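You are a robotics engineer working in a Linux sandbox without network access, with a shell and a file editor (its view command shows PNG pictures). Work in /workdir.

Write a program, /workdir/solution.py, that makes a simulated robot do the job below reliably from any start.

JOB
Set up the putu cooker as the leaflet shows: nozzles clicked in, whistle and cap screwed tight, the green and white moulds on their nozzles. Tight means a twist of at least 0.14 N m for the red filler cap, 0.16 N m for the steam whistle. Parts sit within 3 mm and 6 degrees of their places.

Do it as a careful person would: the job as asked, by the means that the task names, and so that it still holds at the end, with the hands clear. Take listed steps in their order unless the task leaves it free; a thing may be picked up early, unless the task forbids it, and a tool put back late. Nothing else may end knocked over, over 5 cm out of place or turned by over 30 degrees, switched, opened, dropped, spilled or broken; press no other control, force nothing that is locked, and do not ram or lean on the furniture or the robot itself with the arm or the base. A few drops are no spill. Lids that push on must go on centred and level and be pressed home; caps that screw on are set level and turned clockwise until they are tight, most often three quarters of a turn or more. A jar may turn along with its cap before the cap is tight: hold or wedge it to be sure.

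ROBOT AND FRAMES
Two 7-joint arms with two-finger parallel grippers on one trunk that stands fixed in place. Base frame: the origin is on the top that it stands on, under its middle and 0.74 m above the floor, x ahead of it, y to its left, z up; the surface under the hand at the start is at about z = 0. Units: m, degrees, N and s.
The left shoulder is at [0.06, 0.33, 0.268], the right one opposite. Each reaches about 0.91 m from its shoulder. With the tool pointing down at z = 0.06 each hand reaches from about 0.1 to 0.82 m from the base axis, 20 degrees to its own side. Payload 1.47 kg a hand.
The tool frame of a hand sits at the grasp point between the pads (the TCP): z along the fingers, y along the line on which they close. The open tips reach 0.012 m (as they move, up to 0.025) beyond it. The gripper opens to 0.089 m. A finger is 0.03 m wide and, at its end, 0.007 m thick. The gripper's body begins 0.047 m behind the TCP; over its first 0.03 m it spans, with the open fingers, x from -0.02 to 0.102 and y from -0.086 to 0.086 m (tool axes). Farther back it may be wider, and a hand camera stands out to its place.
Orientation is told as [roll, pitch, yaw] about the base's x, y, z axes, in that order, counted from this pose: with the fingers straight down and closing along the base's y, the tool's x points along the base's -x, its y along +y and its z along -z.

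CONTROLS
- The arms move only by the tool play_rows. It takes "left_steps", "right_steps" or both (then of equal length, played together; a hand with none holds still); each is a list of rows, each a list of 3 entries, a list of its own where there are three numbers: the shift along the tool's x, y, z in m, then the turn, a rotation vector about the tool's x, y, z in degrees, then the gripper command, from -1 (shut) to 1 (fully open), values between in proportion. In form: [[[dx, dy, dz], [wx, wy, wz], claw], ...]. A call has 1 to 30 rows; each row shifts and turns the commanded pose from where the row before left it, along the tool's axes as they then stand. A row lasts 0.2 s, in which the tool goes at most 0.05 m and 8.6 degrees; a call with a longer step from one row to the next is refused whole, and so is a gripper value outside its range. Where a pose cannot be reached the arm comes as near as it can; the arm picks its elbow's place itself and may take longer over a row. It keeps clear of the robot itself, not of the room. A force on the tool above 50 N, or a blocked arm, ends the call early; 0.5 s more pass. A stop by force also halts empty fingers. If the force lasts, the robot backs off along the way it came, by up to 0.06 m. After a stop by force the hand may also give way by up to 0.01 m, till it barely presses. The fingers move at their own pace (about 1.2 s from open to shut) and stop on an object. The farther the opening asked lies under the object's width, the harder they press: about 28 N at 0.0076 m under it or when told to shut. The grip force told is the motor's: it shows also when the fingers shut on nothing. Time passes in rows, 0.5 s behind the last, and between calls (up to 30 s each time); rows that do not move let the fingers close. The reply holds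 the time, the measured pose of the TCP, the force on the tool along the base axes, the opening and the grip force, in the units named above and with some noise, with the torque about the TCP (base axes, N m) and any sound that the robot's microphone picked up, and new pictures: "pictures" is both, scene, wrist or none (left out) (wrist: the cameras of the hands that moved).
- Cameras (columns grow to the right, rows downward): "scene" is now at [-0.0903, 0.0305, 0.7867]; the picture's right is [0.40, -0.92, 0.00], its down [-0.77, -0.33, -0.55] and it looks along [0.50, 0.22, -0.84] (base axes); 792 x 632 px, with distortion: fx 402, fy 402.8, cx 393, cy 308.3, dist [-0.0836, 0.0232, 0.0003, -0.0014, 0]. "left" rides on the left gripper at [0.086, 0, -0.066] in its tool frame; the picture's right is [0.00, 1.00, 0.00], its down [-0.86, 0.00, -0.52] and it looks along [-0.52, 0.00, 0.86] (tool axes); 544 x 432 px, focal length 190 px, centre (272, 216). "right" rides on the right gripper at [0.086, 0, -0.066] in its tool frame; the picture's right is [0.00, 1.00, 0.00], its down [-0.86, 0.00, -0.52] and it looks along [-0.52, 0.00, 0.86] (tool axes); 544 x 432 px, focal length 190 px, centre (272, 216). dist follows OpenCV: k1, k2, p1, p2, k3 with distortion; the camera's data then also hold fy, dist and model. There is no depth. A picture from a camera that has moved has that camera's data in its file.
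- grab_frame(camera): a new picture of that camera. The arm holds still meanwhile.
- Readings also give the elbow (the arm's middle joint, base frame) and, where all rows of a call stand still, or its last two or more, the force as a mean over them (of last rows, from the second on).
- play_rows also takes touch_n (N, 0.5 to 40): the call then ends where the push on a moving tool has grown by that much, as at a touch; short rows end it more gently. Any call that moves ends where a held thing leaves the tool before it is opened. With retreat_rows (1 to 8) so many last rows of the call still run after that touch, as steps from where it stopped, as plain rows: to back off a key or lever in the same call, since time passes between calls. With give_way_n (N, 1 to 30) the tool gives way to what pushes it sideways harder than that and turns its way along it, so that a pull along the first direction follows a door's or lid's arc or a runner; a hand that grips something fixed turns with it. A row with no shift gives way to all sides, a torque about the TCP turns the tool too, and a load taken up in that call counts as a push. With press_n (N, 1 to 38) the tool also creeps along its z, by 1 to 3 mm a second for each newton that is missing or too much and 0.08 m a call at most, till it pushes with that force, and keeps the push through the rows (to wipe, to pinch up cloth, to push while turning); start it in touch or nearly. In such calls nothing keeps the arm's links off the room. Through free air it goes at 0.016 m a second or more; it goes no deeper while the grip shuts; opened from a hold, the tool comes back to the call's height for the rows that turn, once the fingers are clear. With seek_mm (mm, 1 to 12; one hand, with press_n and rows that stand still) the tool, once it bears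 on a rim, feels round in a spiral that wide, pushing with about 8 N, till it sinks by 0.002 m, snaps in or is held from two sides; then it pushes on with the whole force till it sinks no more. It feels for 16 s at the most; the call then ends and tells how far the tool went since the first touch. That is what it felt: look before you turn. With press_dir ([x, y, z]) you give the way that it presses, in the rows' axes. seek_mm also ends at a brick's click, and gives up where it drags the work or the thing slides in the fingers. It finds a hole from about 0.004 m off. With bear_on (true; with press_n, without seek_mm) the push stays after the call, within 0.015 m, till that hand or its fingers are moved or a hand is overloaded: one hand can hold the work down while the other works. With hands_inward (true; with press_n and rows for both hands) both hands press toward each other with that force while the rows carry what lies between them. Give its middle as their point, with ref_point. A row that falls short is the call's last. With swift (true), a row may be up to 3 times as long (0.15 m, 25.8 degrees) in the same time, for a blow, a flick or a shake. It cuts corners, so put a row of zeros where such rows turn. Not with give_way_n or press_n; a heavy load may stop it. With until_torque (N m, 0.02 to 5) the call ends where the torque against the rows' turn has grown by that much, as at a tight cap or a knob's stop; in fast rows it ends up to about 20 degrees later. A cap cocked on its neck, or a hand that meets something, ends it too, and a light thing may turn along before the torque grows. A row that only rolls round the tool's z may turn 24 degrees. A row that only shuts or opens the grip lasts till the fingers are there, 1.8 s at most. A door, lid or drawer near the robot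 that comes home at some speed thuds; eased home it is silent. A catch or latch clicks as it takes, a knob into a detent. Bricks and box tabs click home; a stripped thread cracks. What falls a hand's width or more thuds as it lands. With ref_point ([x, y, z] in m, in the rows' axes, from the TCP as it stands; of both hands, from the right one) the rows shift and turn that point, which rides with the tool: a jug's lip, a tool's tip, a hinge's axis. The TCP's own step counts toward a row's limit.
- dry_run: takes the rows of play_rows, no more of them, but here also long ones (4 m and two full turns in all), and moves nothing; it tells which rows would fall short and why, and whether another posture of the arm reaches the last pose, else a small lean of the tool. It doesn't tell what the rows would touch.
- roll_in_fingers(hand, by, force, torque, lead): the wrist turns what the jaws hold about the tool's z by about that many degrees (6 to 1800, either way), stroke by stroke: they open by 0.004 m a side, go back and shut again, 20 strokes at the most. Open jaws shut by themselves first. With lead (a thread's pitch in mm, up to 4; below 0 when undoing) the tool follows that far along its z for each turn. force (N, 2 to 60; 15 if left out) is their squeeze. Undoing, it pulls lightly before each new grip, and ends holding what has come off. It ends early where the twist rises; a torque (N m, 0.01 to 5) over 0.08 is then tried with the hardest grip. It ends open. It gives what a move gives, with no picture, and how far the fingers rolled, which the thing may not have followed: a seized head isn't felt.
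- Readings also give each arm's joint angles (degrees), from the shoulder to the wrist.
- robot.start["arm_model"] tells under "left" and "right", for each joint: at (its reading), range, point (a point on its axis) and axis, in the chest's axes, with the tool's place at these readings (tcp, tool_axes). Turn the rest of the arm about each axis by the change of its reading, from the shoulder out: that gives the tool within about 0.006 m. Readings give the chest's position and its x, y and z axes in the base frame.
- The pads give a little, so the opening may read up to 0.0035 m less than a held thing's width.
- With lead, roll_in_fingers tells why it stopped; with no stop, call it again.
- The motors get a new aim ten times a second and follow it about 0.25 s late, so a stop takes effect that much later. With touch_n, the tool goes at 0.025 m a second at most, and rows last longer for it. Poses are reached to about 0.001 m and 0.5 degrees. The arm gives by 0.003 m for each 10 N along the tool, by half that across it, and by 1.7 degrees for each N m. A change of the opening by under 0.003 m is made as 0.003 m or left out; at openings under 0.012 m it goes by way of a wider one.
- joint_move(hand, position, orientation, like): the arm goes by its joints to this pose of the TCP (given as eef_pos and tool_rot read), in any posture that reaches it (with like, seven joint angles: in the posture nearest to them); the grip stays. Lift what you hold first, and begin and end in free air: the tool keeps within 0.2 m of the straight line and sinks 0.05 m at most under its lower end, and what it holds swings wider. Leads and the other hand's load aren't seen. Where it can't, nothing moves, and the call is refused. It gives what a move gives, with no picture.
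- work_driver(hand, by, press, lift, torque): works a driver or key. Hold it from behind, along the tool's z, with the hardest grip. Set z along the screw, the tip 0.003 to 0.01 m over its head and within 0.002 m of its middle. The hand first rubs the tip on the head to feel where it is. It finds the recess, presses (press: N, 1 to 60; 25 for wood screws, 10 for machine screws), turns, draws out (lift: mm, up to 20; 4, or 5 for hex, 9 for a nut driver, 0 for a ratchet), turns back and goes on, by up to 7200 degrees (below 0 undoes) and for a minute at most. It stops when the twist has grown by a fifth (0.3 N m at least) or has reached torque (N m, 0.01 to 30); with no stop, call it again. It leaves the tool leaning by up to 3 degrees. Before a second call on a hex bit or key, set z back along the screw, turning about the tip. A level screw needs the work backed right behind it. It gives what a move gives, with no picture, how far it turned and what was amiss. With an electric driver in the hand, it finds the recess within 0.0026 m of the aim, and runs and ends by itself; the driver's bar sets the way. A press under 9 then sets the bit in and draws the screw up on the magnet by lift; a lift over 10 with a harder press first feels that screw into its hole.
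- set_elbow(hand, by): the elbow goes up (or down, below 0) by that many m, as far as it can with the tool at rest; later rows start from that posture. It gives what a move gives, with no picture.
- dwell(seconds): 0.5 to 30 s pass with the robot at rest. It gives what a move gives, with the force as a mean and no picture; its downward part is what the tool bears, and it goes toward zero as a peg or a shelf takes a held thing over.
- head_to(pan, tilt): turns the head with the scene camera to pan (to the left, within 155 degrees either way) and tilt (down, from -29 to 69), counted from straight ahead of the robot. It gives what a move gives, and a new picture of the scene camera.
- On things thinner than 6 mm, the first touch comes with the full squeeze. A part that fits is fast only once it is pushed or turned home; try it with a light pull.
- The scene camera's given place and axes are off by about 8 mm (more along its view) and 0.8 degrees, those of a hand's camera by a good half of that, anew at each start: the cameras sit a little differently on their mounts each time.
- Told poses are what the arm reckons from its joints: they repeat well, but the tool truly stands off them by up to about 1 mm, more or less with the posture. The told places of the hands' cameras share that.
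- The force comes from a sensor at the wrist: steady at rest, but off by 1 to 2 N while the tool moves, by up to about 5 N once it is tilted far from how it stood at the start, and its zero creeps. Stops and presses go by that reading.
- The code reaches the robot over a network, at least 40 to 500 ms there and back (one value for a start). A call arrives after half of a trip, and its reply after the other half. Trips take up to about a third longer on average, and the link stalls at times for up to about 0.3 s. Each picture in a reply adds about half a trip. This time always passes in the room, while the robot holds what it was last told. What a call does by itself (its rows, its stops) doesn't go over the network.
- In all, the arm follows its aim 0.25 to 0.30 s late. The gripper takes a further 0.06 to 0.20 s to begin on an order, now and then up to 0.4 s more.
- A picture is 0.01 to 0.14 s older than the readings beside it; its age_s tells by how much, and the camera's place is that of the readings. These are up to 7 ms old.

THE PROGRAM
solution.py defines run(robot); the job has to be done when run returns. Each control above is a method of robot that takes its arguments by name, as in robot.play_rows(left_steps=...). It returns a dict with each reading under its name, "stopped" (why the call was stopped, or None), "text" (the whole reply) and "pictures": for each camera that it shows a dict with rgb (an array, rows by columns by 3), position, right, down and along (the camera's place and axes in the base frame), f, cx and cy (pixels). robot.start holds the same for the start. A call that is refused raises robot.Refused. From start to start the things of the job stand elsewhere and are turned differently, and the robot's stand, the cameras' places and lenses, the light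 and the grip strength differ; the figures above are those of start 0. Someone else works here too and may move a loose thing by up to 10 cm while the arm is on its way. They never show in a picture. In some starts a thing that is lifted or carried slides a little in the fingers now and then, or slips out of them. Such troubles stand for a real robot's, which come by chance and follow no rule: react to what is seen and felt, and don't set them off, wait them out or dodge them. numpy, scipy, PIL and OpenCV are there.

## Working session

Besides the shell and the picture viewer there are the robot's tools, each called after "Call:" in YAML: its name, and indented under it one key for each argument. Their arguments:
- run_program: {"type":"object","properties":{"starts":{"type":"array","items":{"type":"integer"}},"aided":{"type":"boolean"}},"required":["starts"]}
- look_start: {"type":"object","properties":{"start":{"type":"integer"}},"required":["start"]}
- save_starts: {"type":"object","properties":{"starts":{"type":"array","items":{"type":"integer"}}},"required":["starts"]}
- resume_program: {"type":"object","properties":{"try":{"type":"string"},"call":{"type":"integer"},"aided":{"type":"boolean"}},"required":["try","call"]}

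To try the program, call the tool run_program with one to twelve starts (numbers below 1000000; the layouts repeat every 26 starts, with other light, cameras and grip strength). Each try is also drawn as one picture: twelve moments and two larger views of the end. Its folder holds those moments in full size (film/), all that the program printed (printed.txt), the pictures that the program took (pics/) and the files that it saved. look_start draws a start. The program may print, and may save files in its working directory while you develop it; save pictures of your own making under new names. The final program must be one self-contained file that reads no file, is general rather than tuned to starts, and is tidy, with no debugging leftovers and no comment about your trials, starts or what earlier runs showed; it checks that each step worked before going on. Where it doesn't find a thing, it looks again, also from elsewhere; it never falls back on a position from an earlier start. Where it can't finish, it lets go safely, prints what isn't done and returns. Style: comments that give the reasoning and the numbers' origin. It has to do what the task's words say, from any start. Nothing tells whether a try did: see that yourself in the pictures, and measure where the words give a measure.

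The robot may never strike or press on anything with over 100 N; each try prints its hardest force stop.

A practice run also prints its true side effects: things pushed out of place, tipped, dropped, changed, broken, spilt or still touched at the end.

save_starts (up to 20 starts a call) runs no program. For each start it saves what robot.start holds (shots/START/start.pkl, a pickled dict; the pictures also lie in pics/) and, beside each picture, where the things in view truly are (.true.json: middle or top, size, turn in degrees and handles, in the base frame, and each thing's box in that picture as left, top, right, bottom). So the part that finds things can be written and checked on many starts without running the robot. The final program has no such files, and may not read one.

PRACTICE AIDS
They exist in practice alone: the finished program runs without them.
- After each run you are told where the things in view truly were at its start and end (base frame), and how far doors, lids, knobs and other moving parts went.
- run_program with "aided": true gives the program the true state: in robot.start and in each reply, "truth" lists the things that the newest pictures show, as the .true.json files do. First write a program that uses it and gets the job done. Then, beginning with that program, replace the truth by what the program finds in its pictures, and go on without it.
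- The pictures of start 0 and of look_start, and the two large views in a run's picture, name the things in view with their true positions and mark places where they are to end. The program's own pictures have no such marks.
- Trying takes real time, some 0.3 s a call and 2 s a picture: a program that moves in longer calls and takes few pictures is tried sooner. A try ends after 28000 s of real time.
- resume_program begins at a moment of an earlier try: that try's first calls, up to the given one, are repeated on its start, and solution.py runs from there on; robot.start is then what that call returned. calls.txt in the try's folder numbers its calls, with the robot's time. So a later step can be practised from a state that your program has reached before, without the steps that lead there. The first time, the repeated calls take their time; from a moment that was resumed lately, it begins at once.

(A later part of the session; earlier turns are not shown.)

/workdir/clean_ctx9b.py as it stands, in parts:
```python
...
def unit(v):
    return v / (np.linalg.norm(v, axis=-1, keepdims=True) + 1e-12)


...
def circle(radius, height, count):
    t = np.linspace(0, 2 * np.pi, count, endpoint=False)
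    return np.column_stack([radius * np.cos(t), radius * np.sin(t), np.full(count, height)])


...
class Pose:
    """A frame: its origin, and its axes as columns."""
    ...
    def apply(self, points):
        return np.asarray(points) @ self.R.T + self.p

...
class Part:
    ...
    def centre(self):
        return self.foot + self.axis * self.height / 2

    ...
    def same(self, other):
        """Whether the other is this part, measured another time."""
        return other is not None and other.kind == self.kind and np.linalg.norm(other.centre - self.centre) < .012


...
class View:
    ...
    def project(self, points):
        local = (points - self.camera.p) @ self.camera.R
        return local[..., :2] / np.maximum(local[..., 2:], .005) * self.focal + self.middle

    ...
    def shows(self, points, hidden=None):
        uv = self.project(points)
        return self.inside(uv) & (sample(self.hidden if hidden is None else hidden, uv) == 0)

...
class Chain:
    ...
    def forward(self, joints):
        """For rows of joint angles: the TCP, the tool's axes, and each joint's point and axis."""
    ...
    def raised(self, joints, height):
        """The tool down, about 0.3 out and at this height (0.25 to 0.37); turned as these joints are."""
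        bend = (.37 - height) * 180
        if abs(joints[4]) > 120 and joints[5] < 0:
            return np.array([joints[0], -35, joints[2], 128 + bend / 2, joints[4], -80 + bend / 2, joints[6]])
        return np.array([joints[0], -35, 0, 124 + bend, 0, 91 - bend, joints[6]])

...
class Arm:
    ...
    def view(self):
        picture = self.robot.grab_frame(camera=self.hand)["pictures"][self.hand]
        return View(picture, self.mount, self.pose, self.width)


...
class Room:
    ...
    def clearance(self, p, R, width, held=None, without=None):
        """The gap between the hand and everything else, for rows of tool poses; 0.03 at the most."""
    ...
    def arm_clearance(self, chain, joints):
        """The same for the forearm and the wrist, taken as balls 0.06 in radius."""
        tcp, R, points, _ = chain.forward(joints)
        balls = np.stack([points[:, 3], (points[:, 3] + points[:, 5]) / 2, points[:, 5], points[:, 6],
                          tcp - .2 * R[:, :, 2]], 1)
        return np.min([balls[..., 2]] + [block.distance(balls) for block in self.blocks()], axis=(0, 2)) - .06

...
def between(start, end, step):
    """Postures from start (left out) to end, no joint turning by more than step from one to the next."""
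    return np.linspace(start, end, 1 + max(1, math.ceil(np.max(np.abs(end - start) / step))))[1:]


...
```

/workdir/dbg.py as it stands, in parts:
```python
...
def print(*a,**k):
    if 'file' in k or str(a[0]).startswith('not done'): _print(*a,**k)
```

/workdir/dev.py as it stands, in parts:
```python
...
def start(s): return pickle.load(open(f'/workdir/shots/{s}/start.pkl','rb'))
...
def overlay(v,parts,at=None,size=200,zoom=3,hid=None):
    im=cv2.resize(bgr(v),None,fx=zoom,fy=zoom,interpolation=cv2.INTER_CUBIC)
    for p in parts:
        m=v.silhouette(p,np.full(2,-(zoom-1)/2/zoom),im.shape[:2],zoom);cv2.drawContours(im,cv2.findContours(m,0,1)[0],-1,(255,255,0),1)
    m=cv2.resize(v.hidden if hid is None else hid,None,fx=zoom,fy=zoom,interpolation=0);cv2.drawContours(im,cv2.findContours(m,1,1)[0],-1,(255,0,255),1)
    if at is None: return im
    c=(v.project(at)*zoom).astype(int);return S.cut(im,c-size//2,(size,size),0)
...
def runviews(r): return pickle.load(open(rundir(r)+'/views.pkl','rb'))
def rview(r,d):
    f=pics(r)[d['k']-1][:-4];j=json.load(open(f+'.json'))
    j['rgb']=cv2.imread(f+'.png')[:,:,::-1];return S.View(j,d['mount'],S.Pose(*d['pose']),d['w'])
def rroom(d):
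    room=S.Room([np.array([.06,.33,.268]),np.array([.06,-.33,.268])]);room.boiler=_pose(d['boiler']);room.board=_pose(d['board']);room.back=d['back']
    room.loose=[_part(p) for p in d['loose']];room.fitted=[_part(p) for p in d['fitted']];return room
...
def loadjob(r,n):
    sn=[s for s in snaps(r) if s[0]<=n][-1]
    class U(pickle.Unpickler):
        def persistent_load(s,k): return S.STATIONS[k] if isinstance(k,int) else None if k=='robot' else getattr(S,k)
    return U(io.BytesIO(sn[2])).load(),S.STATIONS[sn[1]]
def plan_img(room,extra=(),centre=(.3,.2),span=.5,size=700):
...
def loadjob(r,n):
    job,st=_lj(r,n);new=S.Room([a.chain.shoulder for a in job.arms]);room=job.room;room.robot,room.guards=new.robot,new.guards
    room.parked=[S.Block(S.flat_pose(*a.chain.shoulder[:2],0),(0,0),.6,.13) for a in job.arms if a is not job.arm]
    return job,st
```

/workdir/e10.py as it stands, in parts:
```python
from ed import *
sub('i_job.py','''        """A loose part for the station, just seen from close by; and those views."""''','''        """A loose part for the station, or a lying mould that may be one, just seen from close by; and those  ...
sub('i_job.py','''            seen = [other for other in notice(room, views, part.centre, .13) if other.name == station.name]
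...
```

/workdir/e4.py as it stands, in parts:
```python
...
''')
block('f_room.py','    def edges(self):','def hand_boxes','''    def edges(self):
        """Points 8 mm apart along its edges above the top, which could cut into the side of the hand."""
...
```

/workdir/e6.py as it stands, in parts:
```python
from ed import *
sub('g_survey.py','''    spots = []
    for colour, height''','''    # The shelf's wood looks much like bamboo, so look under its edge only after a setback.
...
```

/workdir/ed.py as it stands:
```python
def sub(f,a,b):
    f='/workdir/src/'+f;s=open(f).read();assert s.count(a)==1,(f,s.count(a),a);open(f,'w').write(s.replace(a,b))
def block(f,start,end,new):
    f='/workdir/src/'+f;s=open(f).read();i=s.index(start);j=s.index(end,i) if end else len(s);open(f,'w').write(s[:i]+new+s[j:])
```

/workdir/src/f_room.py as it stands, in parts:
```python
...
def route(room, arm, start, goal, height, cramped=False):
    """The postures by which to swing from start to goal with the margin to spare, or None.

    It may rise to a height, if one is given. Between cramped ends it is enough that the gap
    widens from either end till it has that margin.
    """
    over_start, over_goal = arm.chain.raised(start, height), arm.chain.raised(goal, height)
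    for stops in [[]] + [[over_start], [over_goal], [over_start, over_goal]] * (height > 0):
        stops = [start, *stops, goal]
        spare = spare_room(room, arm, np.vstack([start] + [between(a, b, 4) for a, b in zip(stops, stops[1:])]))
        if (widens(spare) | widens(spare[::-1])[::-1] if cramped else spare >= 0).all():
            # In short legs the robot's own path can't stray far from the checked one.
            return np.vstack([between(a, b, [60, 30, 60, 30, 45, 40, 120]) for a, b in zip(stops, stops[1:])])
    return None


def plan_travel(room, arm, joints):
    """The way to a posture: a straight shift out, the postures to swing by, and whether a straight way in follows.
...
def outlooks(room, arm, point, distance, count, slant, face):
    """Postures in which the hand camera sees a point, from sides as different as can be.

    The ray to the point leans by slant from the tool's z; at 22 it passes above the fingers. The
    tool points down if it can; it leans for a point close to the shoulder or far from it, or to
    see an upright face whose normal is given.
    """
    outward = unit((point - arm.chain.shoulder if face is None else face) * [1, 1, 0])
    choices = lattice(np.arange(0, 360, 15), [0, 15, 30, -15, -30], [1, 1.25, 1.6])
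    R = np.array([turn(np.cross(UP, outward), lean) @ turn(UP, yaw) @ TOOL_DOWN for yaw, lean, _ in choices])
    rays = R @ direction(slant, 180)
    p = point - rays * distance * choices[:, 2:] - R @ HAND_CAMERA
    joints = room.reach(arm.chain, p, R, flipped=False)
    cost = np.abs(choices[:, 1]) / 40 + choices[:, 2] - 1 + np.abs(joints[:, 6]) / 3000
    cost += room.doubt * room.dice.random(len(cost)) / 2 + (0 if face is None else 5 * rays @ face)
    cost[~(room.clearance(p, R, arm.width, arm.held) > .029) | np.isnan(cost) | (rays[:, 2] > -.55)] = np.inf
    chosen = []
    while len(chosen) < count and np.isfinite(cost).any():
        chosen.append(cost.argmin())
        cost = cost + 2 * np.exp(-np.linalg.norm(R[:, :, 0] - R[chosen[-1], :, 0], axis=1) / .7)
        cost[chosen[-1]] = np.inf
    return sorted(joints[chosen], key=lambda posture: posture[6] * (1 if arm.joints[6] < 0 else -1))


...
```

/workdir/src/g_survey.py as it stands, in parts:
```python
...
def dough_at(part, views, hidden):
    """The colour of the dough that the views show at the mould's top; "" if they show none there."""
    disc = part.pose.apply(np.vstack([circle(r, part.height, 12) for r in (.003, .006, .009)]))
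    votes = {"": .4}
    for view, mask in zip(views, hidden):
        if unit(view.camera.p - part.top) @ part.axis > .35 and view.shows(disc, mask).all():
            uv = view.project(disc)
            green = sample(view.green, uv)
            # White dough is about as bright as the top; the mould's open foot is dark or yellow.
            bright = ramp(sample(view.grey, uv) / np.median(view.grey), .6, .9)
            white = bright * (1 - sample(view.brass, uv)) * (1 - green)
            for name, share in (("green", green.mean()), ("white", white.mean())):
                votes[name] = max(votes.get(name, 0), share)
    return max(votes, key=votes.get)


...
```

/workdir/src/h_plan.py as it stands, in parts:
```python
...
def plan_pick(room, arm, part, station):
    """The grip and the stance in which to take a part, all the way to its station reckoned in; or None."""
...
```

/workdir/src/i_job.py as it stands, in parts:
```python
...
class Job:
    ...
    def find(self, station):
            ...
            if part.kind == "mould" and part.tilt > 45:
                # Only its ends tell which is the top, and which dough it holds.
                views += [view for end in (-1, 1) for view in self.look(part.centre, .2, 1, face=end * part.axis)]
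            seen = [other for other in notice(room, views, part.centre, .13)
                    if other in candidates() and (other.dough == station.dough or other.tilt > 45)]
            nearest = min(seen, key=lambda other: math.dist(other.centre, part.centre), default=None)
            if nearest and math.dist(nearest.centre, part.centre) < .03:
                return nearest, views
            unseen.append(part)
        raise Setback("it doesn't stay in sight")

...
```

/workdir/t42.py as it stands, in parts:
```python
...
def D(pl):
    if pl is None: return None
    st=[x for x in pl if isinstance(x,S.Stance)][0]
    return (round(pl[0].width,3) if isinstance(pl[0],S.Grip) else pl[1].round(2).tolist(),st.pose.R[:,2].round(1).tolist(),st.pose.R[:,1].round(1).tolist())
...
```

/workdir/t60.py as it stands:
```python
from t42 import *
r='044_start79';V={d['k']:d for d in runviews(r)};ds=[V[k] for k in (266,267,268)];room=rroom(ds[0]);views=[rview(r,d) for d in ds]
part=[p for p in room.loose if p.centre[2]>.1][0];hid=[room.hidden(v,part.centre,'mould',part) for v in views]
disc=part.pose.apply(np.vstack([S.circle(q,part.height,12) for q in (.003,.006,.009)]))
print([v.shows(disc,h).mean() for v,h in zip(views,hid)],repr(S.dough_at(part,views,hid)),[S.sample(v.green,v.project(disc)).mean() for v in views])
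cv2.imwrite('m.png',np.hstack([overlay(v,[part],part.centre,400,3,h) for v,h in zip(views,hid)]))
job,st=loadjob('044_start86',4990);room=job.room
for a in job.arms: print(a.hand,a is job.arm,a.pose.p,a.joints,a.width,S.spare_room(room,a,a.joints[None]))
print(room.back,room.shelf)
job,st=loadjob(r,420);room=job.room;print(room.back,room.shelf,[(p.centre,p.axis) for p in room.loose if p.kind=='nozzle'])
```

```bash
cd /workdir && cat src/a_head.py src/e_arm.py
```

```text
"""Set up the putu cooker as its leaflet shows.

The leaflet's order is: filler cap, steam whistle, four nozzles, four moulds.
Every part is a turned body, so one method serves for all of them: match its
outline in several pictures of a hand camera, search for a grasp that the arm
can reach without touching anything, and carry it to its station on the boiler.
A part that lies so that it cannot be fitted from above is first put down in a
better pose and taken anew.

Lengths are in m, angles in degrees and forces in N. The sizes of the parts were
measured in pictures of the calibrated hand cameras and by touch.
"""
import math
from copy import copy
from dataclasses import dataclass, replace
from functools import lru_cache
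from itertools import combinations, product

import cv2
import numpy as np
from scipy.ndimage import map_coordinates
from scipy.optimize import least_squares
from scipy.spatial import cKDTree
from scipy.spatial.transform import Rotation

# ---------------------------------------------------------------- the things

# Outlines as (radius, height over the foot), from the foot up.
PROFILES = {
    "cap": np.array([(.0183, 0), (.0183, .0163)]),
    "whistle": np.array([(.0130, 0), (.0130, .0134), (.0076, .0135), (.0076, .0570), (.0054, .0598)]),
    "nozzle": np.array([(.0040, 0), (.0042, .0130), (.0198, .0135), (.0198, .0153), (.0114, .0157),
                        (.0112, .0281), (.0052, .0376)]),
    "mould": np.array([(.0177, 0), (.0179, .0706)]),
    "stud": np.array([(.0038, 0), (.0038, .011), (.0030, .012)]),
    "socket": np.array([(.0095, 0), (.0095, .0128)]),
    "neck": np.array([(.0145, 0), (.0145, .0117)]),
    "peg": np.array([(.011, 0), (.011, .014)]),      # the wooden holders on the board
}
# Radius of the opening in the top, or of the dough.
TOP_DISC = {"nozzle": .0022, "mould": .0134, "socket": .0056, "neck": .0113}
COLOURS = {"cap": "red", "whistle": "yellow", "nozzle": "yellow", "mould": "yellow", "stud": "yellow"}

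# The boiler's frame has x towards the end with the stud and the neck, and y
# towards the stud's row, as in the leaflet's view from above.
NECK, STUD = (.072, -.042), (.072, .0452)
SOCKETS = [(-.072, .040), (0., .040), (-.072, -.040), (0., -.040)]
SOCKET_DOUGH = ["white", "green", "green", "white"]
BOILER_HALF = (.131, .085)      # with the handles
LID_HALF = (.108, .085)
LID_Z, STUD_FOOT_Z = .087, .0914
# Height of each part's foot once it is home.
SEAT_Z = {"cap": .0855, "whistle": .0914, "nozzle": .087, "mould": .103}
# The same where it would stand on the rim of its station, and where it rests over or in it,
# not yet turned or pressed home.
RIM_Z = {"cap": .0987, "whistle": .1034, "nozzle": .0998, "mould": .1246}
REST_Z = {"cap": .093, "whistle": .095, "nozzle": .092, "mould": .103}

BOARD_HALF, BOARD_Z = (.125, .145), .010
PEGS = list(product((-.040, .040), (-.085, -.015)))     # in the board's frame
TRAY_HALF, TRAY_Z, TRAY_RIM_Z = (.085, .085), .005, .014
FURNITURE_Z, LEAFLET_LEAN = .27, 36     # the height of the leaflet and of the boxes; how far it leans back
# Low and high corners, counted from the corner that find_shelf gives and wide enough for what that may be off.
SHELVES = np.array([[(.008, 0, .125), (.2, 1, .15)],            # the left shelf's board
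                    [(.008, 0, 0), (.2, .065, .125)],           # its three uprights
                    [(.008, .325, 0), (.2, .38, .125)],
                    [(.008, .635, 0), (.2, .69, .125)],
                    [(.03, 0, 0), (.2, 1, .125)],               # the boxes under it
                    [(.04, .03, .15), (.2, 1, FURNITURE_Z)],    # the boxes on it
                    [(0, -1.5, 0), (.2, -.5, FURNITURE_Z)]])    # the right shelf, beyond the leaflet

UP = np.array([0., 0., 1.])
TOOL_DOWN = np.diag([-1., 1., -1.])     # the tool's axes at orientation [0, 0, 0]
HAND_CAMERA = np.array([.086, 0, -.066])


class Setback(Exception):
    """A step did not work out; the hand is safe, and the step may be tried again."""


# ---------------------------------------------------------------- geometry

def unit(v):
    return v / (np.linalg.norm(v, axis=-1, keepdims=True) + 1e-12)


def turn(axis, degrees):
    return Rotation.from_rotvec(np.multiply(axis, math.radians(degrees))).as_matrix()


def angle_between(a, b):
    return math.degrees(math.acos(np.clip(np.dot(a, b), -1, 1)))


def direction(tilt, azimuth):
    """The unit vector that leans by tilt from the vertical towards azimuth."""
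    t, a = math.radians(tilt), math.radians(azimuth)
    return np.array([math.sin(t) * math.cos(a), math.sin(t) * math.sin(a), math.cos(t)])


def frame_about(axis):
    """Axes (as columns) whose z is the given one."""
    x = unit(np.cross([0., 1., 0.] if abs(axis[1]) < .9 else [1., 0., 0.], axis))
    return np.column_stack([x, np.cross(axis, x), axis])


def circle(radius, height, count):
    t = np.linspace(0, 2 * np.pi, count, endpoint=False)
    return np.column_stack([radius * np.cos(t), radius * np.sin(t), np.full(count, height)])


def lattice(*axes):
    return np.stack(np.meshgrid(*axes, indexing="ij"), -1).reshape(-1, len(axes))


@dataclass(frozen=True, eq=False)
class Pose:
    """A frame: its origin, and its axes as columns."""
    p: np.ndarray
    R: np.ndarray

    def __matmul__(self, other):
        return Pose(self.apply(other.p), self.R @ other.R)

    def apply(self, points):
        return np.asarray(points) @ self.R.T + self.p

    def inverse(self):
        return Pose(-self.p @ self.R, self.R.T)

    def shifted(self, by):
        return Pose(self.p + by, self.R)

    @property
    def yaw(self):
        return math.degrees(math.atan2(self.R[1, 0], self.R[0, 0]))

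    def rpy(self):
        return Rotation.from_matrix(self.R @ TOOL_DOWN).as_euler("xyz", degrees=True)


def flat_pose(x, y, yaw):
    return Pose(np.array([x, y, 0.]), turn(UP, yaw))


def level_axes(tool):
    """Level axes along the pads and across them, and the vertical, as columns."""
    jaws = unit(tool.R[:, 1] * [1, 1, 0])
    return np.column_stack([np.cross(jaws, UP), jaws, UP])


@dataclass(frozen=True, eq=False)
class Part:
    """A turned part: the middle of its foot, and its axis from foot to top."""
    kind: str
    foot: np.ndarray
    axis: np.ndarray
    dough: str = ""

    @property
    def profile(self):
        return PROFILES[self.kind]

    @property
    def height(self):
        return self.profile[-1, 1]

    @property
    def centre(self):
        return self.foot + self.axis * self.height / 2

    @property
    def top(self):
        return self.foot + self.axis * self.height

    @property
    def tilt(self):
        return angle_between(self.axis, UP)

    @property
    def pose(self):
        return Pose(self.foot, frame_about(self.axis))

    @property
    def name(self):
        return f"{self.dough} {self.kind}".strip()

    def centred(self, centre, axis):
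        return replace(self, foot=centre - axis * self.height / 2, axis=axis)

    def at_height(self, z):
        return replace(self, foot=np.append(self.foot[:2], z))

    def moved(self, pose):
        return replace(self, foot=pose.apply(self.foot), axis=pose.R @ self.axis)

    def rings(self, count=24):
        """Points round each corner of the profile: (corner, point, xyz)."""
        return self.pose.apply([circle(r, h, count) for r, h in self.profile])

    def cloud(self, spacing=.006):
        """Points on the surface."""
        cuts = np.vstack([np.linspace(a, b, int(np.linalg.norm(b - a) / spacing) + 1, endpoint=False)
                          for a, b in zip(self.profile, self.profile[1:])] + [self.profile[-1]])
        return self.pose.apply(np.vstack([circle(r, h, max(6, int(6.6 * r / spacing))) for r, h in cuts]))

    def encloses(self, point):
        x, y, z = self.pose.inverse().apply(point)
        return math.hypot(x, y) < np.interp(z, self.profile[:, 1], self.profile[:, 0], left=0, right=0)

    def same(self, other):
        """Whether the other is this part, measured another time."""
        return other is not None and other.kind == self.kind and np.linalg.norm(other.centre - self.centre) < .012


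def upright(kind, xy, z, dough=""):
    return Part(kind, np.array([xy[0], xy[1], z]), UP, dough)


# In the boiler's frame: what stands on the bare lid, and the parts at home in the leaflet's order.
FITTINGS = ([upright("neck", NECK, LID_Z), upright("stud", STUD, STUD_FOOT_Z)]
            + [upright("socket", xy, LID_Z) for xy in SOCKETS])
STATIONS = ([upright("cap", NECK, SEAT_Z["cap"]), upright("whistle", STUD, SEAT_Z["whistle"])]
            + [upright("nozzle", xy, SEAT_Z["nozzle"]) for xy in SOCKETS]
            + [upright("mould", xy, SEAT_Z["mould"], dough) for xy, dough in zip(SOCKETS, SOCKET_DOUGH)])


# ---------------------------------------------------------------- the gripper's shape

def tip_depth(width):
    """How far the fingertips reach beyond the TCP at this opening.

    The fingers ride on links 0.055 long; this gives the stated 0.012 when open
    and 0.025 at the most.
    """
    return math.sqrt(.055 ** 2 - (width / 2 - .009) ** 2) - .030


def finger_blocks(width):
    """Both fingers as convex blocks of eight corners each, in the tool frame."""
    tip, pad = tip_depth(width), width / 2
    # Cuts across a finger from its tip back: (z, inner y, outer y, half width).
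    cuts = [(tip, pad, pad + .007, .015), (tip - .020, pad, pad + .010, .015),
            (tip - .038, pad, pad + .020, .016), (tip - .062, pad + .010, pad + .042, .018)]
    return [np.array([(sx * half, side * y, z) for z, inner, outer, half in pair
                      for y in (inner, outer) for sx in (-1, 1)])
            for side in (-1, 1) for pair in zip(cuts, cuts[1:])]


# ---------------------------------------------------------------- the arms

class Chain:
    """An arm's kinematics from robot.start["arm_model"], for many postures at once."""

    def __init__(self, start, hand):
        model = start["arm_model"][hand]
        chest = Pose(np.array(start["chest position"]), np.array(start["chest axes"]).T)
        self.rest = np.array(model["at"])
        self.low, self.high = np.array(model["range"]).T
        self.points = chest.apply(model["point"])
        self.axes = unit(np.array(model["axis"]) @ chest.R.T)
        tool_axes = Rotation.from_matrix(np.transpose(model["tool_axes"])).as_matrix()
        self.tool = chest @ Pose(np.array(model["tcp"]), tool_axes)
        self.shoulder = self.points[0]

    def forward(self, joints):
        """For rows of joint angles: the TCP, the tool's axes, and each joint's point and axis."""
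        R, shift = np.tile(np.eye(3), (len(joints), 1, 1)), np.zeros((len(joints), 3))
        points, axes = [], []
        for point, axis, angle in zip(self.points, self.axes, np.radians(joints - self.rest).T):
            points.append(R @ point + shift)
            axes.append(R @ axis)
            R = R @ Rotation.from_rotvec(np.outer(angle, axis)).as_matrix()
            shift = points[-1] - R @ point
        return R @ self.tool.p + shift, R @ self.tool.R, np.stack(points, 1), np.stack(axes, 1)

    def pose(self, joints):
        p, R = self.forward(joints[None])[:2]
        return Pose(p[0], R[0])

    def raised(self, joints, height):
        """The tool down, about 0.3 out and at this height (0.25 to 0.37); turned as these joints are."""
        bend = (.37 - height) * 180
        if abs(joints[4]) > 120 and joints[5] < 0:
            return np.array([joints[0], -35, joints[2], 128 + bend / 2, joints[4], -80 + bend / 2, joints[6]])
        return np.array([joints[0], -35, 0, 124 + bend, 0, 91 - bend, joints[6]])

    def seeds(self, p, R, flipped):
        """Postures from which to solve for rows of tool poses.

        Within 0.23 of its shoulder the arm can point the tool down only with the forearm rolled
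        over. That roll ends at 175 degrees, so the elbow then swings aside a little.
        """
        wrist = p - .25 * R[:, :, 2] - self.shoulder
        joints = np.tile([-48., -28, 33, 159, -158, -46, 0] if flipped else [0., -35, 0, 124, 0, 91, 0], (len(p), 1))
        joints[:, 0] += np.degrees(np.arctan2(wrist[:, 1], wrist[:, 0])) * self.axes[0, 2]
        now = self.forward(joints)[1]
        roll = np.arctan2((R[:, :, 0] * now[:, :, 1]).sum(1), (R[:, :, 0] * now[:, :, 0]).sum(1))
        joints[:, 6] = np.degrees(roll) * np.sign(self.axes[6] @ self.tool.R[:, 2])
        return joints

    def solve(self, p, R, seeds):
        """Joint angles for rows of tool poses, near the seeds and with their third joint; NaN where there are none.

        Damped Newton steps; a turn of 1 rad counts as 0.25 m. The angles keep 3 degrees from
        their stops, so that the arm can still make small corrections.
        """
        joints, R = np.array(np.broadcast_to(seeds, (len(p), 7))), np.broadcast_to(R, (len(p), 3, 3))
        free, left = [0, 1, 3, 4, 5, 6], np.flatnonzero(np.isfinite(joints[:, 0]))
        for _ in range(40):
            if not len(left):
                break
            tcp, now, points, axes = self.forward(joints[left])
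            twist = Rotation.from_matrix(R[left] @ now.transpose(0, 2, 1)).as_rotvec()
            error = np.hstack([p[left] - tcp, .25 * twist])
            rates = np.concatenate([np.cross(axes, tcp[:, None] - points), .25 * axes], 2)[:, free]
            step = np.degrees(np.linalg.solve(rates @ rates.transpose(0, 2, 1) + 1e-4 * np.eye(6),
                                              rates @ error[..., None])[..., 0])
            joints[np.ix_(left, free)] += step * np.minimum(1, 20 / (np.abs(step).max(1, keepdims=True) + 1e-9))
            left = left[np.linalg.norm(error, axis=1) > 2e-4]
        joints[left] = np.nan
        joints[:, [0, 6]] = (joints[:, [0, 6]] + 180) % 360 - 180
        joints[~((joints > self.low + 3) & (joints < self.high - 3)).all(1)] = np.nan
        return joints

    def follow(self, joints, p, R):
        """The same for the ends of short straight moves from these postures; NaN where a joint would jump."""
        ends = self.solve(p, R, joints)
        ends[~(np.abs(ends - joints) < 60).all(-1)] = np.nan
        return ends


def grip_command(width):
    return float(np.clip(width / .0445 - 1, -1, 1))


class Arm:
    """One arm with its gripper and camera.

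    Rows count from the commanded pose, which the readings don't give, so it is kept here as aim.
    """

    def __init__(self, robot, hand):
        self.robot, self.hand = robot, hand
        self.chain = Chain(robot.start, hand)
        self.mount, self.calibrated = np.zeros(6), False
        self.held = None        # the part between the fingers, in the tool frame
        self.heard = ""         # the sounds since this was last cleared
        self.note(robot.start)
        self.aim, self.opening = self.pose, self.width

    def note(self, reply):
        def reading(name):
            return np.array(reply[f"{self.hand}_{name}"], float)

        turned = Rotation.from_euler("xyz", reading("tool_rot"), degrees=True).as_matrix()
        self.pose = Pose(reading("eef_pos"), turned @ TOOL_DOWN)
        self.joints, self.force = reading("joint angles"), reading("ft_force")
        self.width = float(reading("gripper_width"))
        self.stopped = reply.get("stopped") or ("out of reach" if "out of reach" in reply.get("text", "") else None)
        self.heard += str(reply.get("heard", ""))

    def rows(self, target, step, swing=8.):
        """Rows from the aim straight to target, each at most step long and swing degrees."""
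        twist = Rotation.from_matrix(self.aim.R.T @ target.R).as_rotvec(degrees=True)
        way = target.p - self.aim.p
        count = max(1, math.ceil(np.linalg.norm(way) / step), math.ceil(np.linalg.norm(twist) / swing))
        axes = [self.aim.R @ Rotation.from_rotvec(twist * k / count, degrees=True).as_matrix() for k in range(count)]
        return [[(way @ R / count).tolist(), (twist / count).tolist(), grip_command(self.opening)] for R in axes]

    def line(self, target, step=.025, **options):
        """Go straight to target. False if the move was stopped on its way."""
        rows = self.rows(target, step)
        for first in range(0, len(rows), 30):
            self.note(self.robot.play_rows(**{f"{self.hand}_steps": rows[first:first + 30]}, **options))
            if self.stopped:
                self.aim = self.pose
                # With an empty hand, that only means that the fingers have come off what they touched.
                return not self.held and "left the tool" in self.stopped and self.line(target, step, **options)
        self.aim = target
        return True

    def shift(self, by, step=.025, **options):
        return self.line(self.aim.shifted(by), step, **options)

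    def grip(self, opening):
        """Open or shut the fingers; the row lasts till they are there."""
        self.opening = opening
        self.line(self.aim)

    def swing(self, joints, halvings=3):
        """Go by the joints to this posture. False if the move was stopped on its way.

        With a part in the hand the robot may refuse a long swing, and yet take it in halves.
        An eighth of a swing is as good as straight.
        """
        target = self.chain.pose(joints)
        try:
            self.note(self.robot.joint_move(hand=self.hand, position=target.p.tolist(),
                                            orientation=target.rpy().tolist(), like=joints.tolist()))
        except self.robot.Refused:
            if not halvings:
                return self.line(target)
            return all(self.swing(leg, halvings - 1) for leg in ((self.joints + joints) / 2, joints))
        self.aim = self.pose if self.stopped else target
        return not self.stopped

    def roll(self, **options):
        """Turn what is between the fingers about the tool's z: how far, and whether the twist rose to its limit."""
        reply = self.robot.roll_in_fingers(hand=self.hand, **options)
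        self.note(reply)
        self.aim, self.opening = self.pose, self.width
        return reply.get("fingers rolled", 0), "torque asked for" in (self.stopped or "")

    def settle(self):
        """Give the fingers the time they take to shut, if what they held is gone."""
        self.note(self.robot.dwell(seconds=1.5))

    def view(self):
        picture = self.robot.grab_frame(camera=self.hand)["pictures"][self.hand]
        return View(picture, self.mount, self.pose, self.width)
```

```bash
cd /workdir && cp -r src src_ctx10_bak && python3 - <<'E'
from ed import *
sub('g_survey.py','''        if unit(view.camera.p - part.top) @ part.axis > .35 and view.shows(disc, mask).all():
            uv = view.project(disc)
''','''        shown = view.shows(disc, mask)
        if unit(view.camera.p - part.top) @ part.axis > .35 and shown.mean() > .6:
            uv = view.project(disc[shown])
''')
sub('i_job.py','''            unseen.append(part)
''','''            unseen += [other for other in room.loose if other.same(part)]
''')
E
time python3 t60.py; cat t42.py; cat t47.py; cat t52.py; cat t58.py
```

```text
[np.float64(0.7777777777777778), np.float64(0.75), np.float64(0.0)] 'green' [np.float32(1.0), np.float32(1.0), np.float32(1.0)]
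left False [-0.017   0.7648  0.3538] [-97.3  -6.9  -2.5 103.8  -0.3  83.3   0.2] 0.0 [-0.173]
right True [-0.0259 -0.1601  0.2587] [ 116.1  -61.6    0.2  155.8    0.5   85.8 -123.7] 0.0887 [0.005]
0.3968927539428699 0.6048832248814384
0.5383964782050836 0.13624510033182585 [(array([0.5646, 0.2755, 0.0157]), array([-0.8447,  0.0898, -0.5276]))]
from t14 import *
def room16():
    room,arms,T=mkroom(16);room.boiler=S.flat_pose(.368,.062,-1.5)
    room.back,room.bay,p,R,axis=pickle.load(open('data/r16.pkl','rb'));room.board=S.Pose(p,R);room.back,room.shelf=.542,.155
    room.fitted=list(S.STATIONS[:5]);room.doubt=.3
    room.parked=[S.Block(S.flat_pose(*arms[1].chain.shoulder[:2],0),(0,0),.6,.13)]
    part=S.Part('nozzle',np.zeros(3),S.UP).centred(np.array([.519,.161,.0155]),axis);room.loose=[part]
    return room,arms,part
def D(pl):
    if pl is None: return None
    st=[x for x in pl if isinstance(x,S.Stance)][0]
    return (round(pl[0].width,3) if isinstance(pl[0],S.Grip) else pl[1].round(2).tolist(),st.pose.R[:,2].round(1).tolist(),st.pose.R[:,1].round(1).tolist())
if __name__=='__main__':
    room,arms,part=room16();arm=arms[0];b0=room.back
    for back in (b0-.005,b0,b0+.005):
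      for n in (5,5):
        room.back=back;room.fitted=list(S.STATIONS[:n])
        print(round(back,3),n,[D(f(room,arm,part)) for f in (lambda *a:S.plan_pick(*a,S.STATIONS[5]),S.plan_rough_pick,S.plan_push)])
from t46 import *
for name,room,arm,part,st in cases():
    pl=S.plan_slide(room,arm,part)
    print(name,room.boiler.p.round(3),round(room.boiler.yaw),part.centre.round(3),D(pl), None if pl is None else pl[0].pose.p.round(3))
    if pl:
        room.boiler=room.boiler.shifted(S.SLIDE*pl[1])
        for k in range(3): print('   ',[D(f(room,arm,part)) for f in (lambda *a:S.plan_pick(*a,st),S.plan_rough_pick,S.plan_push)])
from t46 import *
job,st=loadjob('039_start64',130);room,arm=job.room,job.arm
print(room.back,room.shelf,room.doubt,[(p.name,p.centre.round(3),p.axis.round(2)) for p in room.loose if p.kind=='cap'])
part=[p for p in room.loose if p.kind=='cap'][0]
for k in range(3):
  room.doubt=.3*(k+1)
  t=time.time();print([D(f(room,arm,part)) for f in (lambda *a:S.plan_pick(*a,st),S.plan_rough_pick,S.plan_push)],time.time()-t)
from t57 import *
views=[V(n)(mount,0) for n in (705,711,714,719,724)];part=S.notice(room,views,np.array([.17,.03,0]),.2)[0]
for arm,idle in (job.arms[::-1],job.arms):
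  room.parked=[S.Block(S.flat_pose(*idle.chain.shoulder[:2],0),(0,0),.6,.13)];arm.held=None;arm.width=.05
  for k in range(4):
    room.loose=[part];pl=S.plan_rough_pick(room,arm,part)
    if not pl: print(arm.hand,None);continue
    room.loose=[];s=S.plan_rough_place(room,arm,*pl);q=pl[0].held.moved(s.pose);room.loose=[q];cs=[]
    for end in (-1,1):
        o=S.outlooks(room,arm,q.centre,.2,1,22,end*q.axis);cam=arm.chain.pose(o[0]).apply(S.HAND_CAMERA)
        cs.append(round(float(S.unit(cam-(q.centre+end*.035*q.axis))@q.axis*end),2))
    print(arm.hand,pl[0].width,pl[1].pose.R[:,2],q.centre,q.axis,cs)
real	0m1.078s
user	0m1.140s
sys	0m0.124s
```

```bash
cd /workdir && python3 - <<'E'
from ed import *
sub('f_room.py','''    It may rise to a height, if one is given. Between cramped ends it is enough that the gap
    widens from either end till it has that margin.
    """
    over_start, over_goal = arm.chain.raised(start, height), arm.chain.raised(goal, height)
    for stops in [[]] + [[over_start], [over_goal], [over_start, over_goal]] * (height > 0):
''','''    It may rise to a height, if one is given. Between cramped ends it is enough that the gap
    widens from either end till it has that margin, and the arm may keep its shape while it turns.
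    """
    over_start, over_goal = arm.chain.raised(start, height), arm.chain.raised(goal, height)
    stiff = [[np.append(goal[0], start[1:])], [np.append(start[0], goal[1:])]]
    for stops in [[]] + [[over_start], [over_goal], [over_start, over_goal]] * (height > 0) + stiff * cramped:
''')
E
cat > t61.py <<'E'
from t42 import *
job,st=loadjob('044_start86',4990);room=job.room;arm=job.arm
rest = np.array([np.copysign(100, arm.chain.shoulder[1]) * arm.chain.axes[0, 2], -7, 0, 104, 0, 83, 0]);room.parked=[]
t=time.time();print(S.plan_travel(room,arm,rest),time.time()-t)
job,st=loadjob('044_start79',420);room=job.room;arm=job.arm
part=[p for p in room.loose if p.kind=='nozzle'][0]
print(arm.hand,room.doubt,room.boiler.p,room.boiler.yaw,room.board.p,room.board.yaw,room.back,room.shelf,[(p.name,p.centre) for p in room.loose])
cv2.imwrite('m.png',plan_img(room))
for k in range(3):
  room.doubt=.3*(k+1)
  t=time.time();print([D(f(room,arm,part)) for f in (lambda *a:S.plan_pick(*a,st),S.plan_rough_pick,S.plan_push)],time.time()-t)
E
python3 t61.py; ls runs | tail -5; ls runs/044_start79*/film
```

```text
043_start99
044_start79
044_start86
044_start88
044_start93
00_0s.png
01_110s.png
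02_238s.png
03_468s.png
04_902s.png
05_1239s.png
06_1898s.png
07_2598s.png
08_3364s.png
09_3931s.png
10_4589s.png
11_5100s.pngTraceback (most recent call last):
  File "/workdir/t61.py", line 4, in <module>
    t=time.time();print(S.plan_travel(room,arm,rest),time.time()-t)
                        ~~~~~~~~~~~~~^^^^^^^^^^^^^^^
  File "S", line 1170, in plan_travel
S.Setback: there is no free way for the arm
```

View /workdir/m.png

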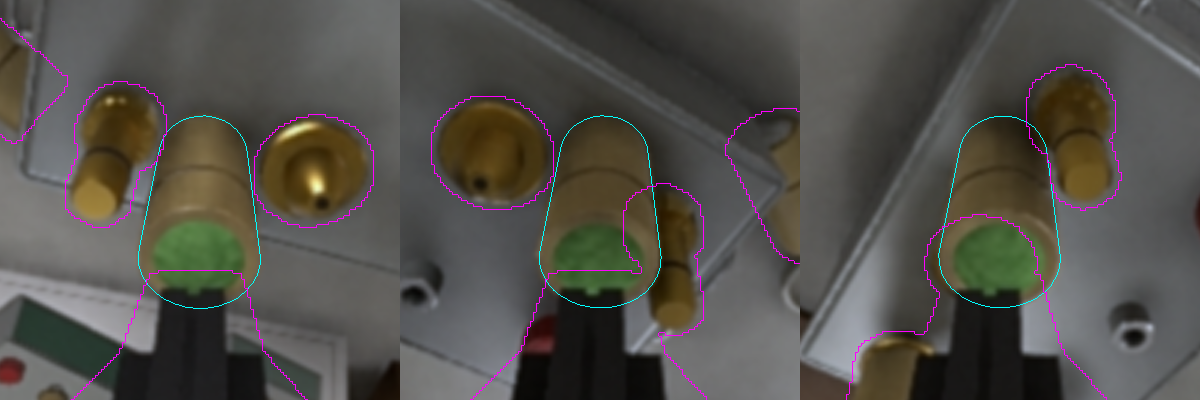

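```bash
cd /workdir && cat > t61.py <<'E'
from t42 import *
job,st=loadjob('044_start86',4990);room=job.room;arm=job.arm
rest = np.array([np.copysign(100, arm.chain.shoulder[1]) * arm.chain.axes[0, 2], -7, 0, 104, 0, 83, 0]);room.parked=[]
print(rest,room.doubt,room.boiler.p)
for doubt in (0,.3):
  room.doubt=doubt
  stops=[arm.joints,np.append(rest[0],arm.joints[1:]),rest]
  P=np.vstack([S.between(a,b,12) for a,b in zip(stops,stops[1:])])
  p,R=arm.chain.forward(P)[:2]
  print(np.column_stack([P[:,0],p,room.clearance(p,R,arm.width),room.arm_clearance(arm.chain,P)]).round(3))
E
python3 t61.py; grep -v '^ ' runs/044_start86*/printed.txt | tail -8 | cut -c1-200
```

```text
[-100.   -7.    0.  104.    0.   83.    0.] 1.5 [0.2397 0.4791 0.    ]
[[ 104.726    0.009   -0.146    0.259    0.014    0.026]
 [  93.353    0.046   -0.14     0.259   -0.       0.028]
 [  81.979    0.084   -0.141    0.259    0.017    0.045]
 [  70.605    0.121   -0.15     0.259    0.03     0.073]
 [  59.232    0.155   -0.165    0.259    0.03     0.083]
 [  47.858    0.186   -0.187    0.259    0.03     0.083]
 [  36.484    0.212   -0.215    0.259    0.03     0.083]
 [  25.111    0.231   -0.247    0.259    0.03     0.083]
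 [  13.737    0.244   -0.283    0.259    0.03     0.083]
 [   2.363    0.25    -0.32     0.259    0.03     0.083]
 [  -9.011    0.249   -0.358    0.259    0.03     0.083]
 [ -20.384    0.239   -0.394    0.259    0.03     0.083]
 [ -31.758    0.223   -0.428    0.259    0.03     0.083]
 [ -43.132    0.201   -0.459    0.259    0.03     0.058]
 [ -54.505    0.172   -0.484    0.259    0.03     0.021]
 [ -65.879    0.14    -0.503    0.259    0.03    -0.003]
 [ -77.253    0.104   -0.515    0.259    0.03    -0.017]
 [ -88.626    0.067   -0.52     0.259    0.03    -0.008]
 [-100.       0.029   -0.518    0.259    0.03     0.022]
 [-100.       0.026   -0.535    0.277    0.03     0.033]
 [-100.       0.023   -0.553    0.293    0.03     0.045]
 [-100.       0.019   -0.573    0.308    0.03     0.06 ]
 [-100.       0.015   -0.595    0.321    0.03     0.077]
 [-100.       0.011   -0.617    0.332    0.03     0.095]
 [-100.       0.007   -0.64     0.341    0.03     0.116]
 [-100.       0.002   -0.664    0.348    0.03     0.137]
 [-100.      -0.003   -0.689    0.352    0.03     0.159]
 [-100.      -0.007   -0.714    0.355    0.03     0.161]
 [-100.      -0.012   -0.74     0.355    0.03     0.161]
 [-100.      -0.017   -0.765    0.354    0.03     0.161]]
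[[ 104.726    0.009   -0.146    0.259    0.014    0.026]
 [  93.353    0.046   -0.14     0.259   -0.       0.028]
 [  81.979    0.084   -0.141    0.259    0.017    0.045]
 [  70.605    0.121   -0.15     0.259    0.03     0.073]
 [  59.232    0.155   -0.165    0.259    0.03     0.083]
 [  47.858    0.186   -0.187    0.259    0.03     0.083]
 [  36.484    0.212   -0.215    0.259    0.03     0.083]
 [  25.111    0.231   -0.247    0.259    0.03     0.083]
 [  13.737    0.244   -0.283    0.259    0.03     0.083]
 [   2.363    0.25    -0.32     0.259    0.03     0.083]
 [  -9.011    0.249   -0.358    0.259    0.03     0.083]
 [ -20.384    0.239   -0.394    0.259    0.03     0.083]
 [ -31.758    0.223   -0.428    0.259    0.03     0.083]
 [ -43.132    0.201   -0.459    0.259    0.03     0.058]
 [ -54.505    0.172   -0.484    0.259    0.03     0.021]
 [ -65.879    0.14    -0.503    0.259    0.03    -0.003]
 [ -77.253    0.104   -0.515    0.259    0.03    -0.017]
 [ -88.626    0.067   -0.52     0.259    0.03    -0.008]
 [-100.       0.029   -0.518    0.259    0.03     0.022]
 [-100.       0.026   -0.535    0.277    0.03     0.033]
 [-100.       0.023   -0.553    0.293    0.03     0.045]
 [-100.       0.019   -0.573    0.308    0.03     0.06 ]
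 [-100.       0.015   -0.595    0.321    0.03     0.077]
 [-100.       0.011   -0.617    0.332    0.03     0.095]
 [-100.       0.007   -0.64     0.341    0.03     0.116]
 [-100.       0.002   -0.664    0.348    0.03     0.137]
 [-100.      -0.003   -0.689    0.352    0.03     0.159]
 [-100.      -0.007   -0.714    0.355    0.03     0.161]
 [-100.      -0.012   -0.74     0.355    0.03     0.161]
 [-100.      -0.017   -0.765    0.354    0.03     0.161]]
not done: the white mould at [ 0.   -0.04] from the boiler's middle
```

```bash
cd /workdir && cp src_ctx10_bak/f_room.py src/f_room.py && python3 - <<'E'
from ed import *
sub('f_room.py','''    chosen = []
    while len(chosen) < count and np.isfinite(cost).any():
''','''    # From between the shoulders, the head's pole may bar the way out again.
    cost[(p[:, 0] < arm.chain.shoulder[0]) & (np.abs(p[:, 1]) < abs(arm.chain.shoulder[1]))] = np.inf
    chosen = []
    while len(chosen) < count and np.isfinite(cost).any():
''')
E
cat > t61.py <<'E'
from t42 import *
job,st=loadjob('044_start79',420);room=job.room;arm=job.arm
part=[p for p in room.loose if p.kind=='nozzle'][0]
print(arm.hand,room.doubt,room.boiler.p,room.boiler.yaw,room.board.p,room.board.yaw,room.back,room.shelf,[(p.name,p.centre) for p in room.loose])
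cv2.imwrite('m.png',plan_img(room))
for k in range(3):
  room.doubt=.3*(k+1)
  t=time.time();print([D(f(room,arm,part)) for f in (lambda *a:S.plan_pick(*a,st),S.plan_rough_pick,S.plan_push)],time.time()-t)
E
python3 t61.py
```

```text
left 0.3 [0.3486 0.0362 0.    ] -91.66145228735664 [0.3478 0.3253 0.    ] -95.50000000000001 0.5383964782050836 0.13624510033182585 [('green mould', array([ 0.3869, -0.1982,  0.0405])), ('white mould', array([ 0.4667, -0.1952,  0.0405])), ('green mould', array([ 0.3898, -0.278 ,  0.0403])), ('white mould', array([ 0.4698, -0.2751,  0.0404])), ('nozzle', array([0.5646, 0.2755, 0.0157]))]
[None, None, None] 17.955468893051147
[None, None, None] 16.632202863693237
[None, None, None] 15.960222482681274
```

View /workdir/m.png

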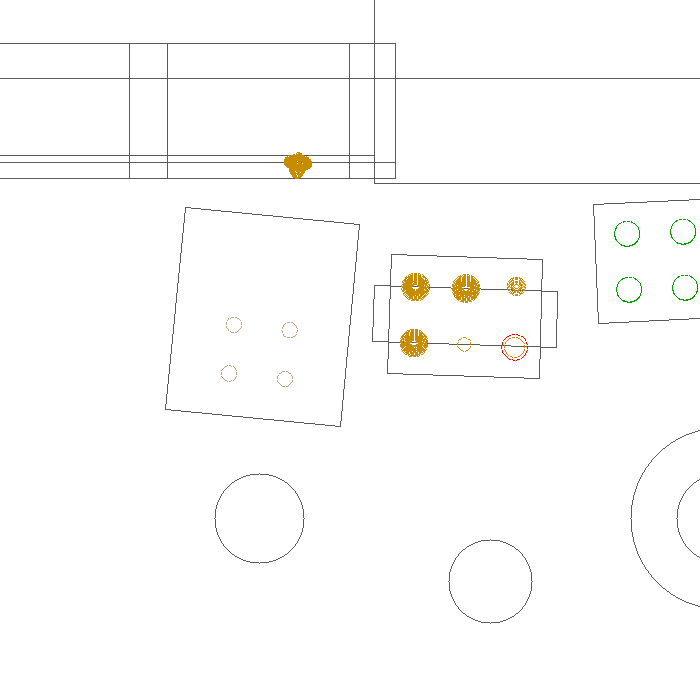

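```bash
cd /workdir && cat > t62.py <<'E'
from t42 import *
out=[]
for r,n,kind in (('044_start79',420,'nozzle'),('044_start86',None,'mould')):
    ds=runviews(r)
    sel=[]
    for d in ds:
        ps=[rroom(d).loose][0]
        q=[p for p in ps if p.kind==kind and p.centre[0]>d['back']]
        if q:
            cam=S.Pose(*d['pose']).apply(S.HAND_CAMERA)
            if np.linalg.norm(cam-q[0].centre)<.3: sel.append((cam[2],d,q[0]))
    sel.sort(key=lambda e:e[0]);print(len(sel))
    row=[]
    for _,d,q in (sel[0],sel[len(sel)//3]):
        v=rview(r,d);im=overlay(v,[q],zoom=2);print(d['k'],q.centre,q.axis,d['back'])
        for dx in (.008,.03,.05,.07):
            pts=np.array([[d['back']+dx,y,0] for y in np.linspace(q.centre[1]-.15,q.centre[1]+.15,30)])
            for uv in v.project(pts)*2: cv2.circle(im,tuple(map(int,uv)),1,(0,0,255),-1)
        row.append(cv2.resize(im,None,fx=.75,fy=.75,interpolation=cv2.INTER_AREA))
    out.append(np.hstack(row))
cv2.imwrite('m.png',np.vstack(out))
E
python3 t62.py
```

```text
105
180 [0.5654 0.2753 0.0146] [-0.8665  0.077  -0.4931] 0.5383964782050836
99 [0.5653 0.2751 0.0154] [-0.8612  0.0725 -0.5031] 0.5383964782050836
1
535 [0.437  0.6914 0.019 ] [-0.251   0.9677  0.0232] 0.3968927539428699
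535 [0.437  0.6914 0.019 ] [-0.251   0.9677  0.0232] 0.3968927539428699
```

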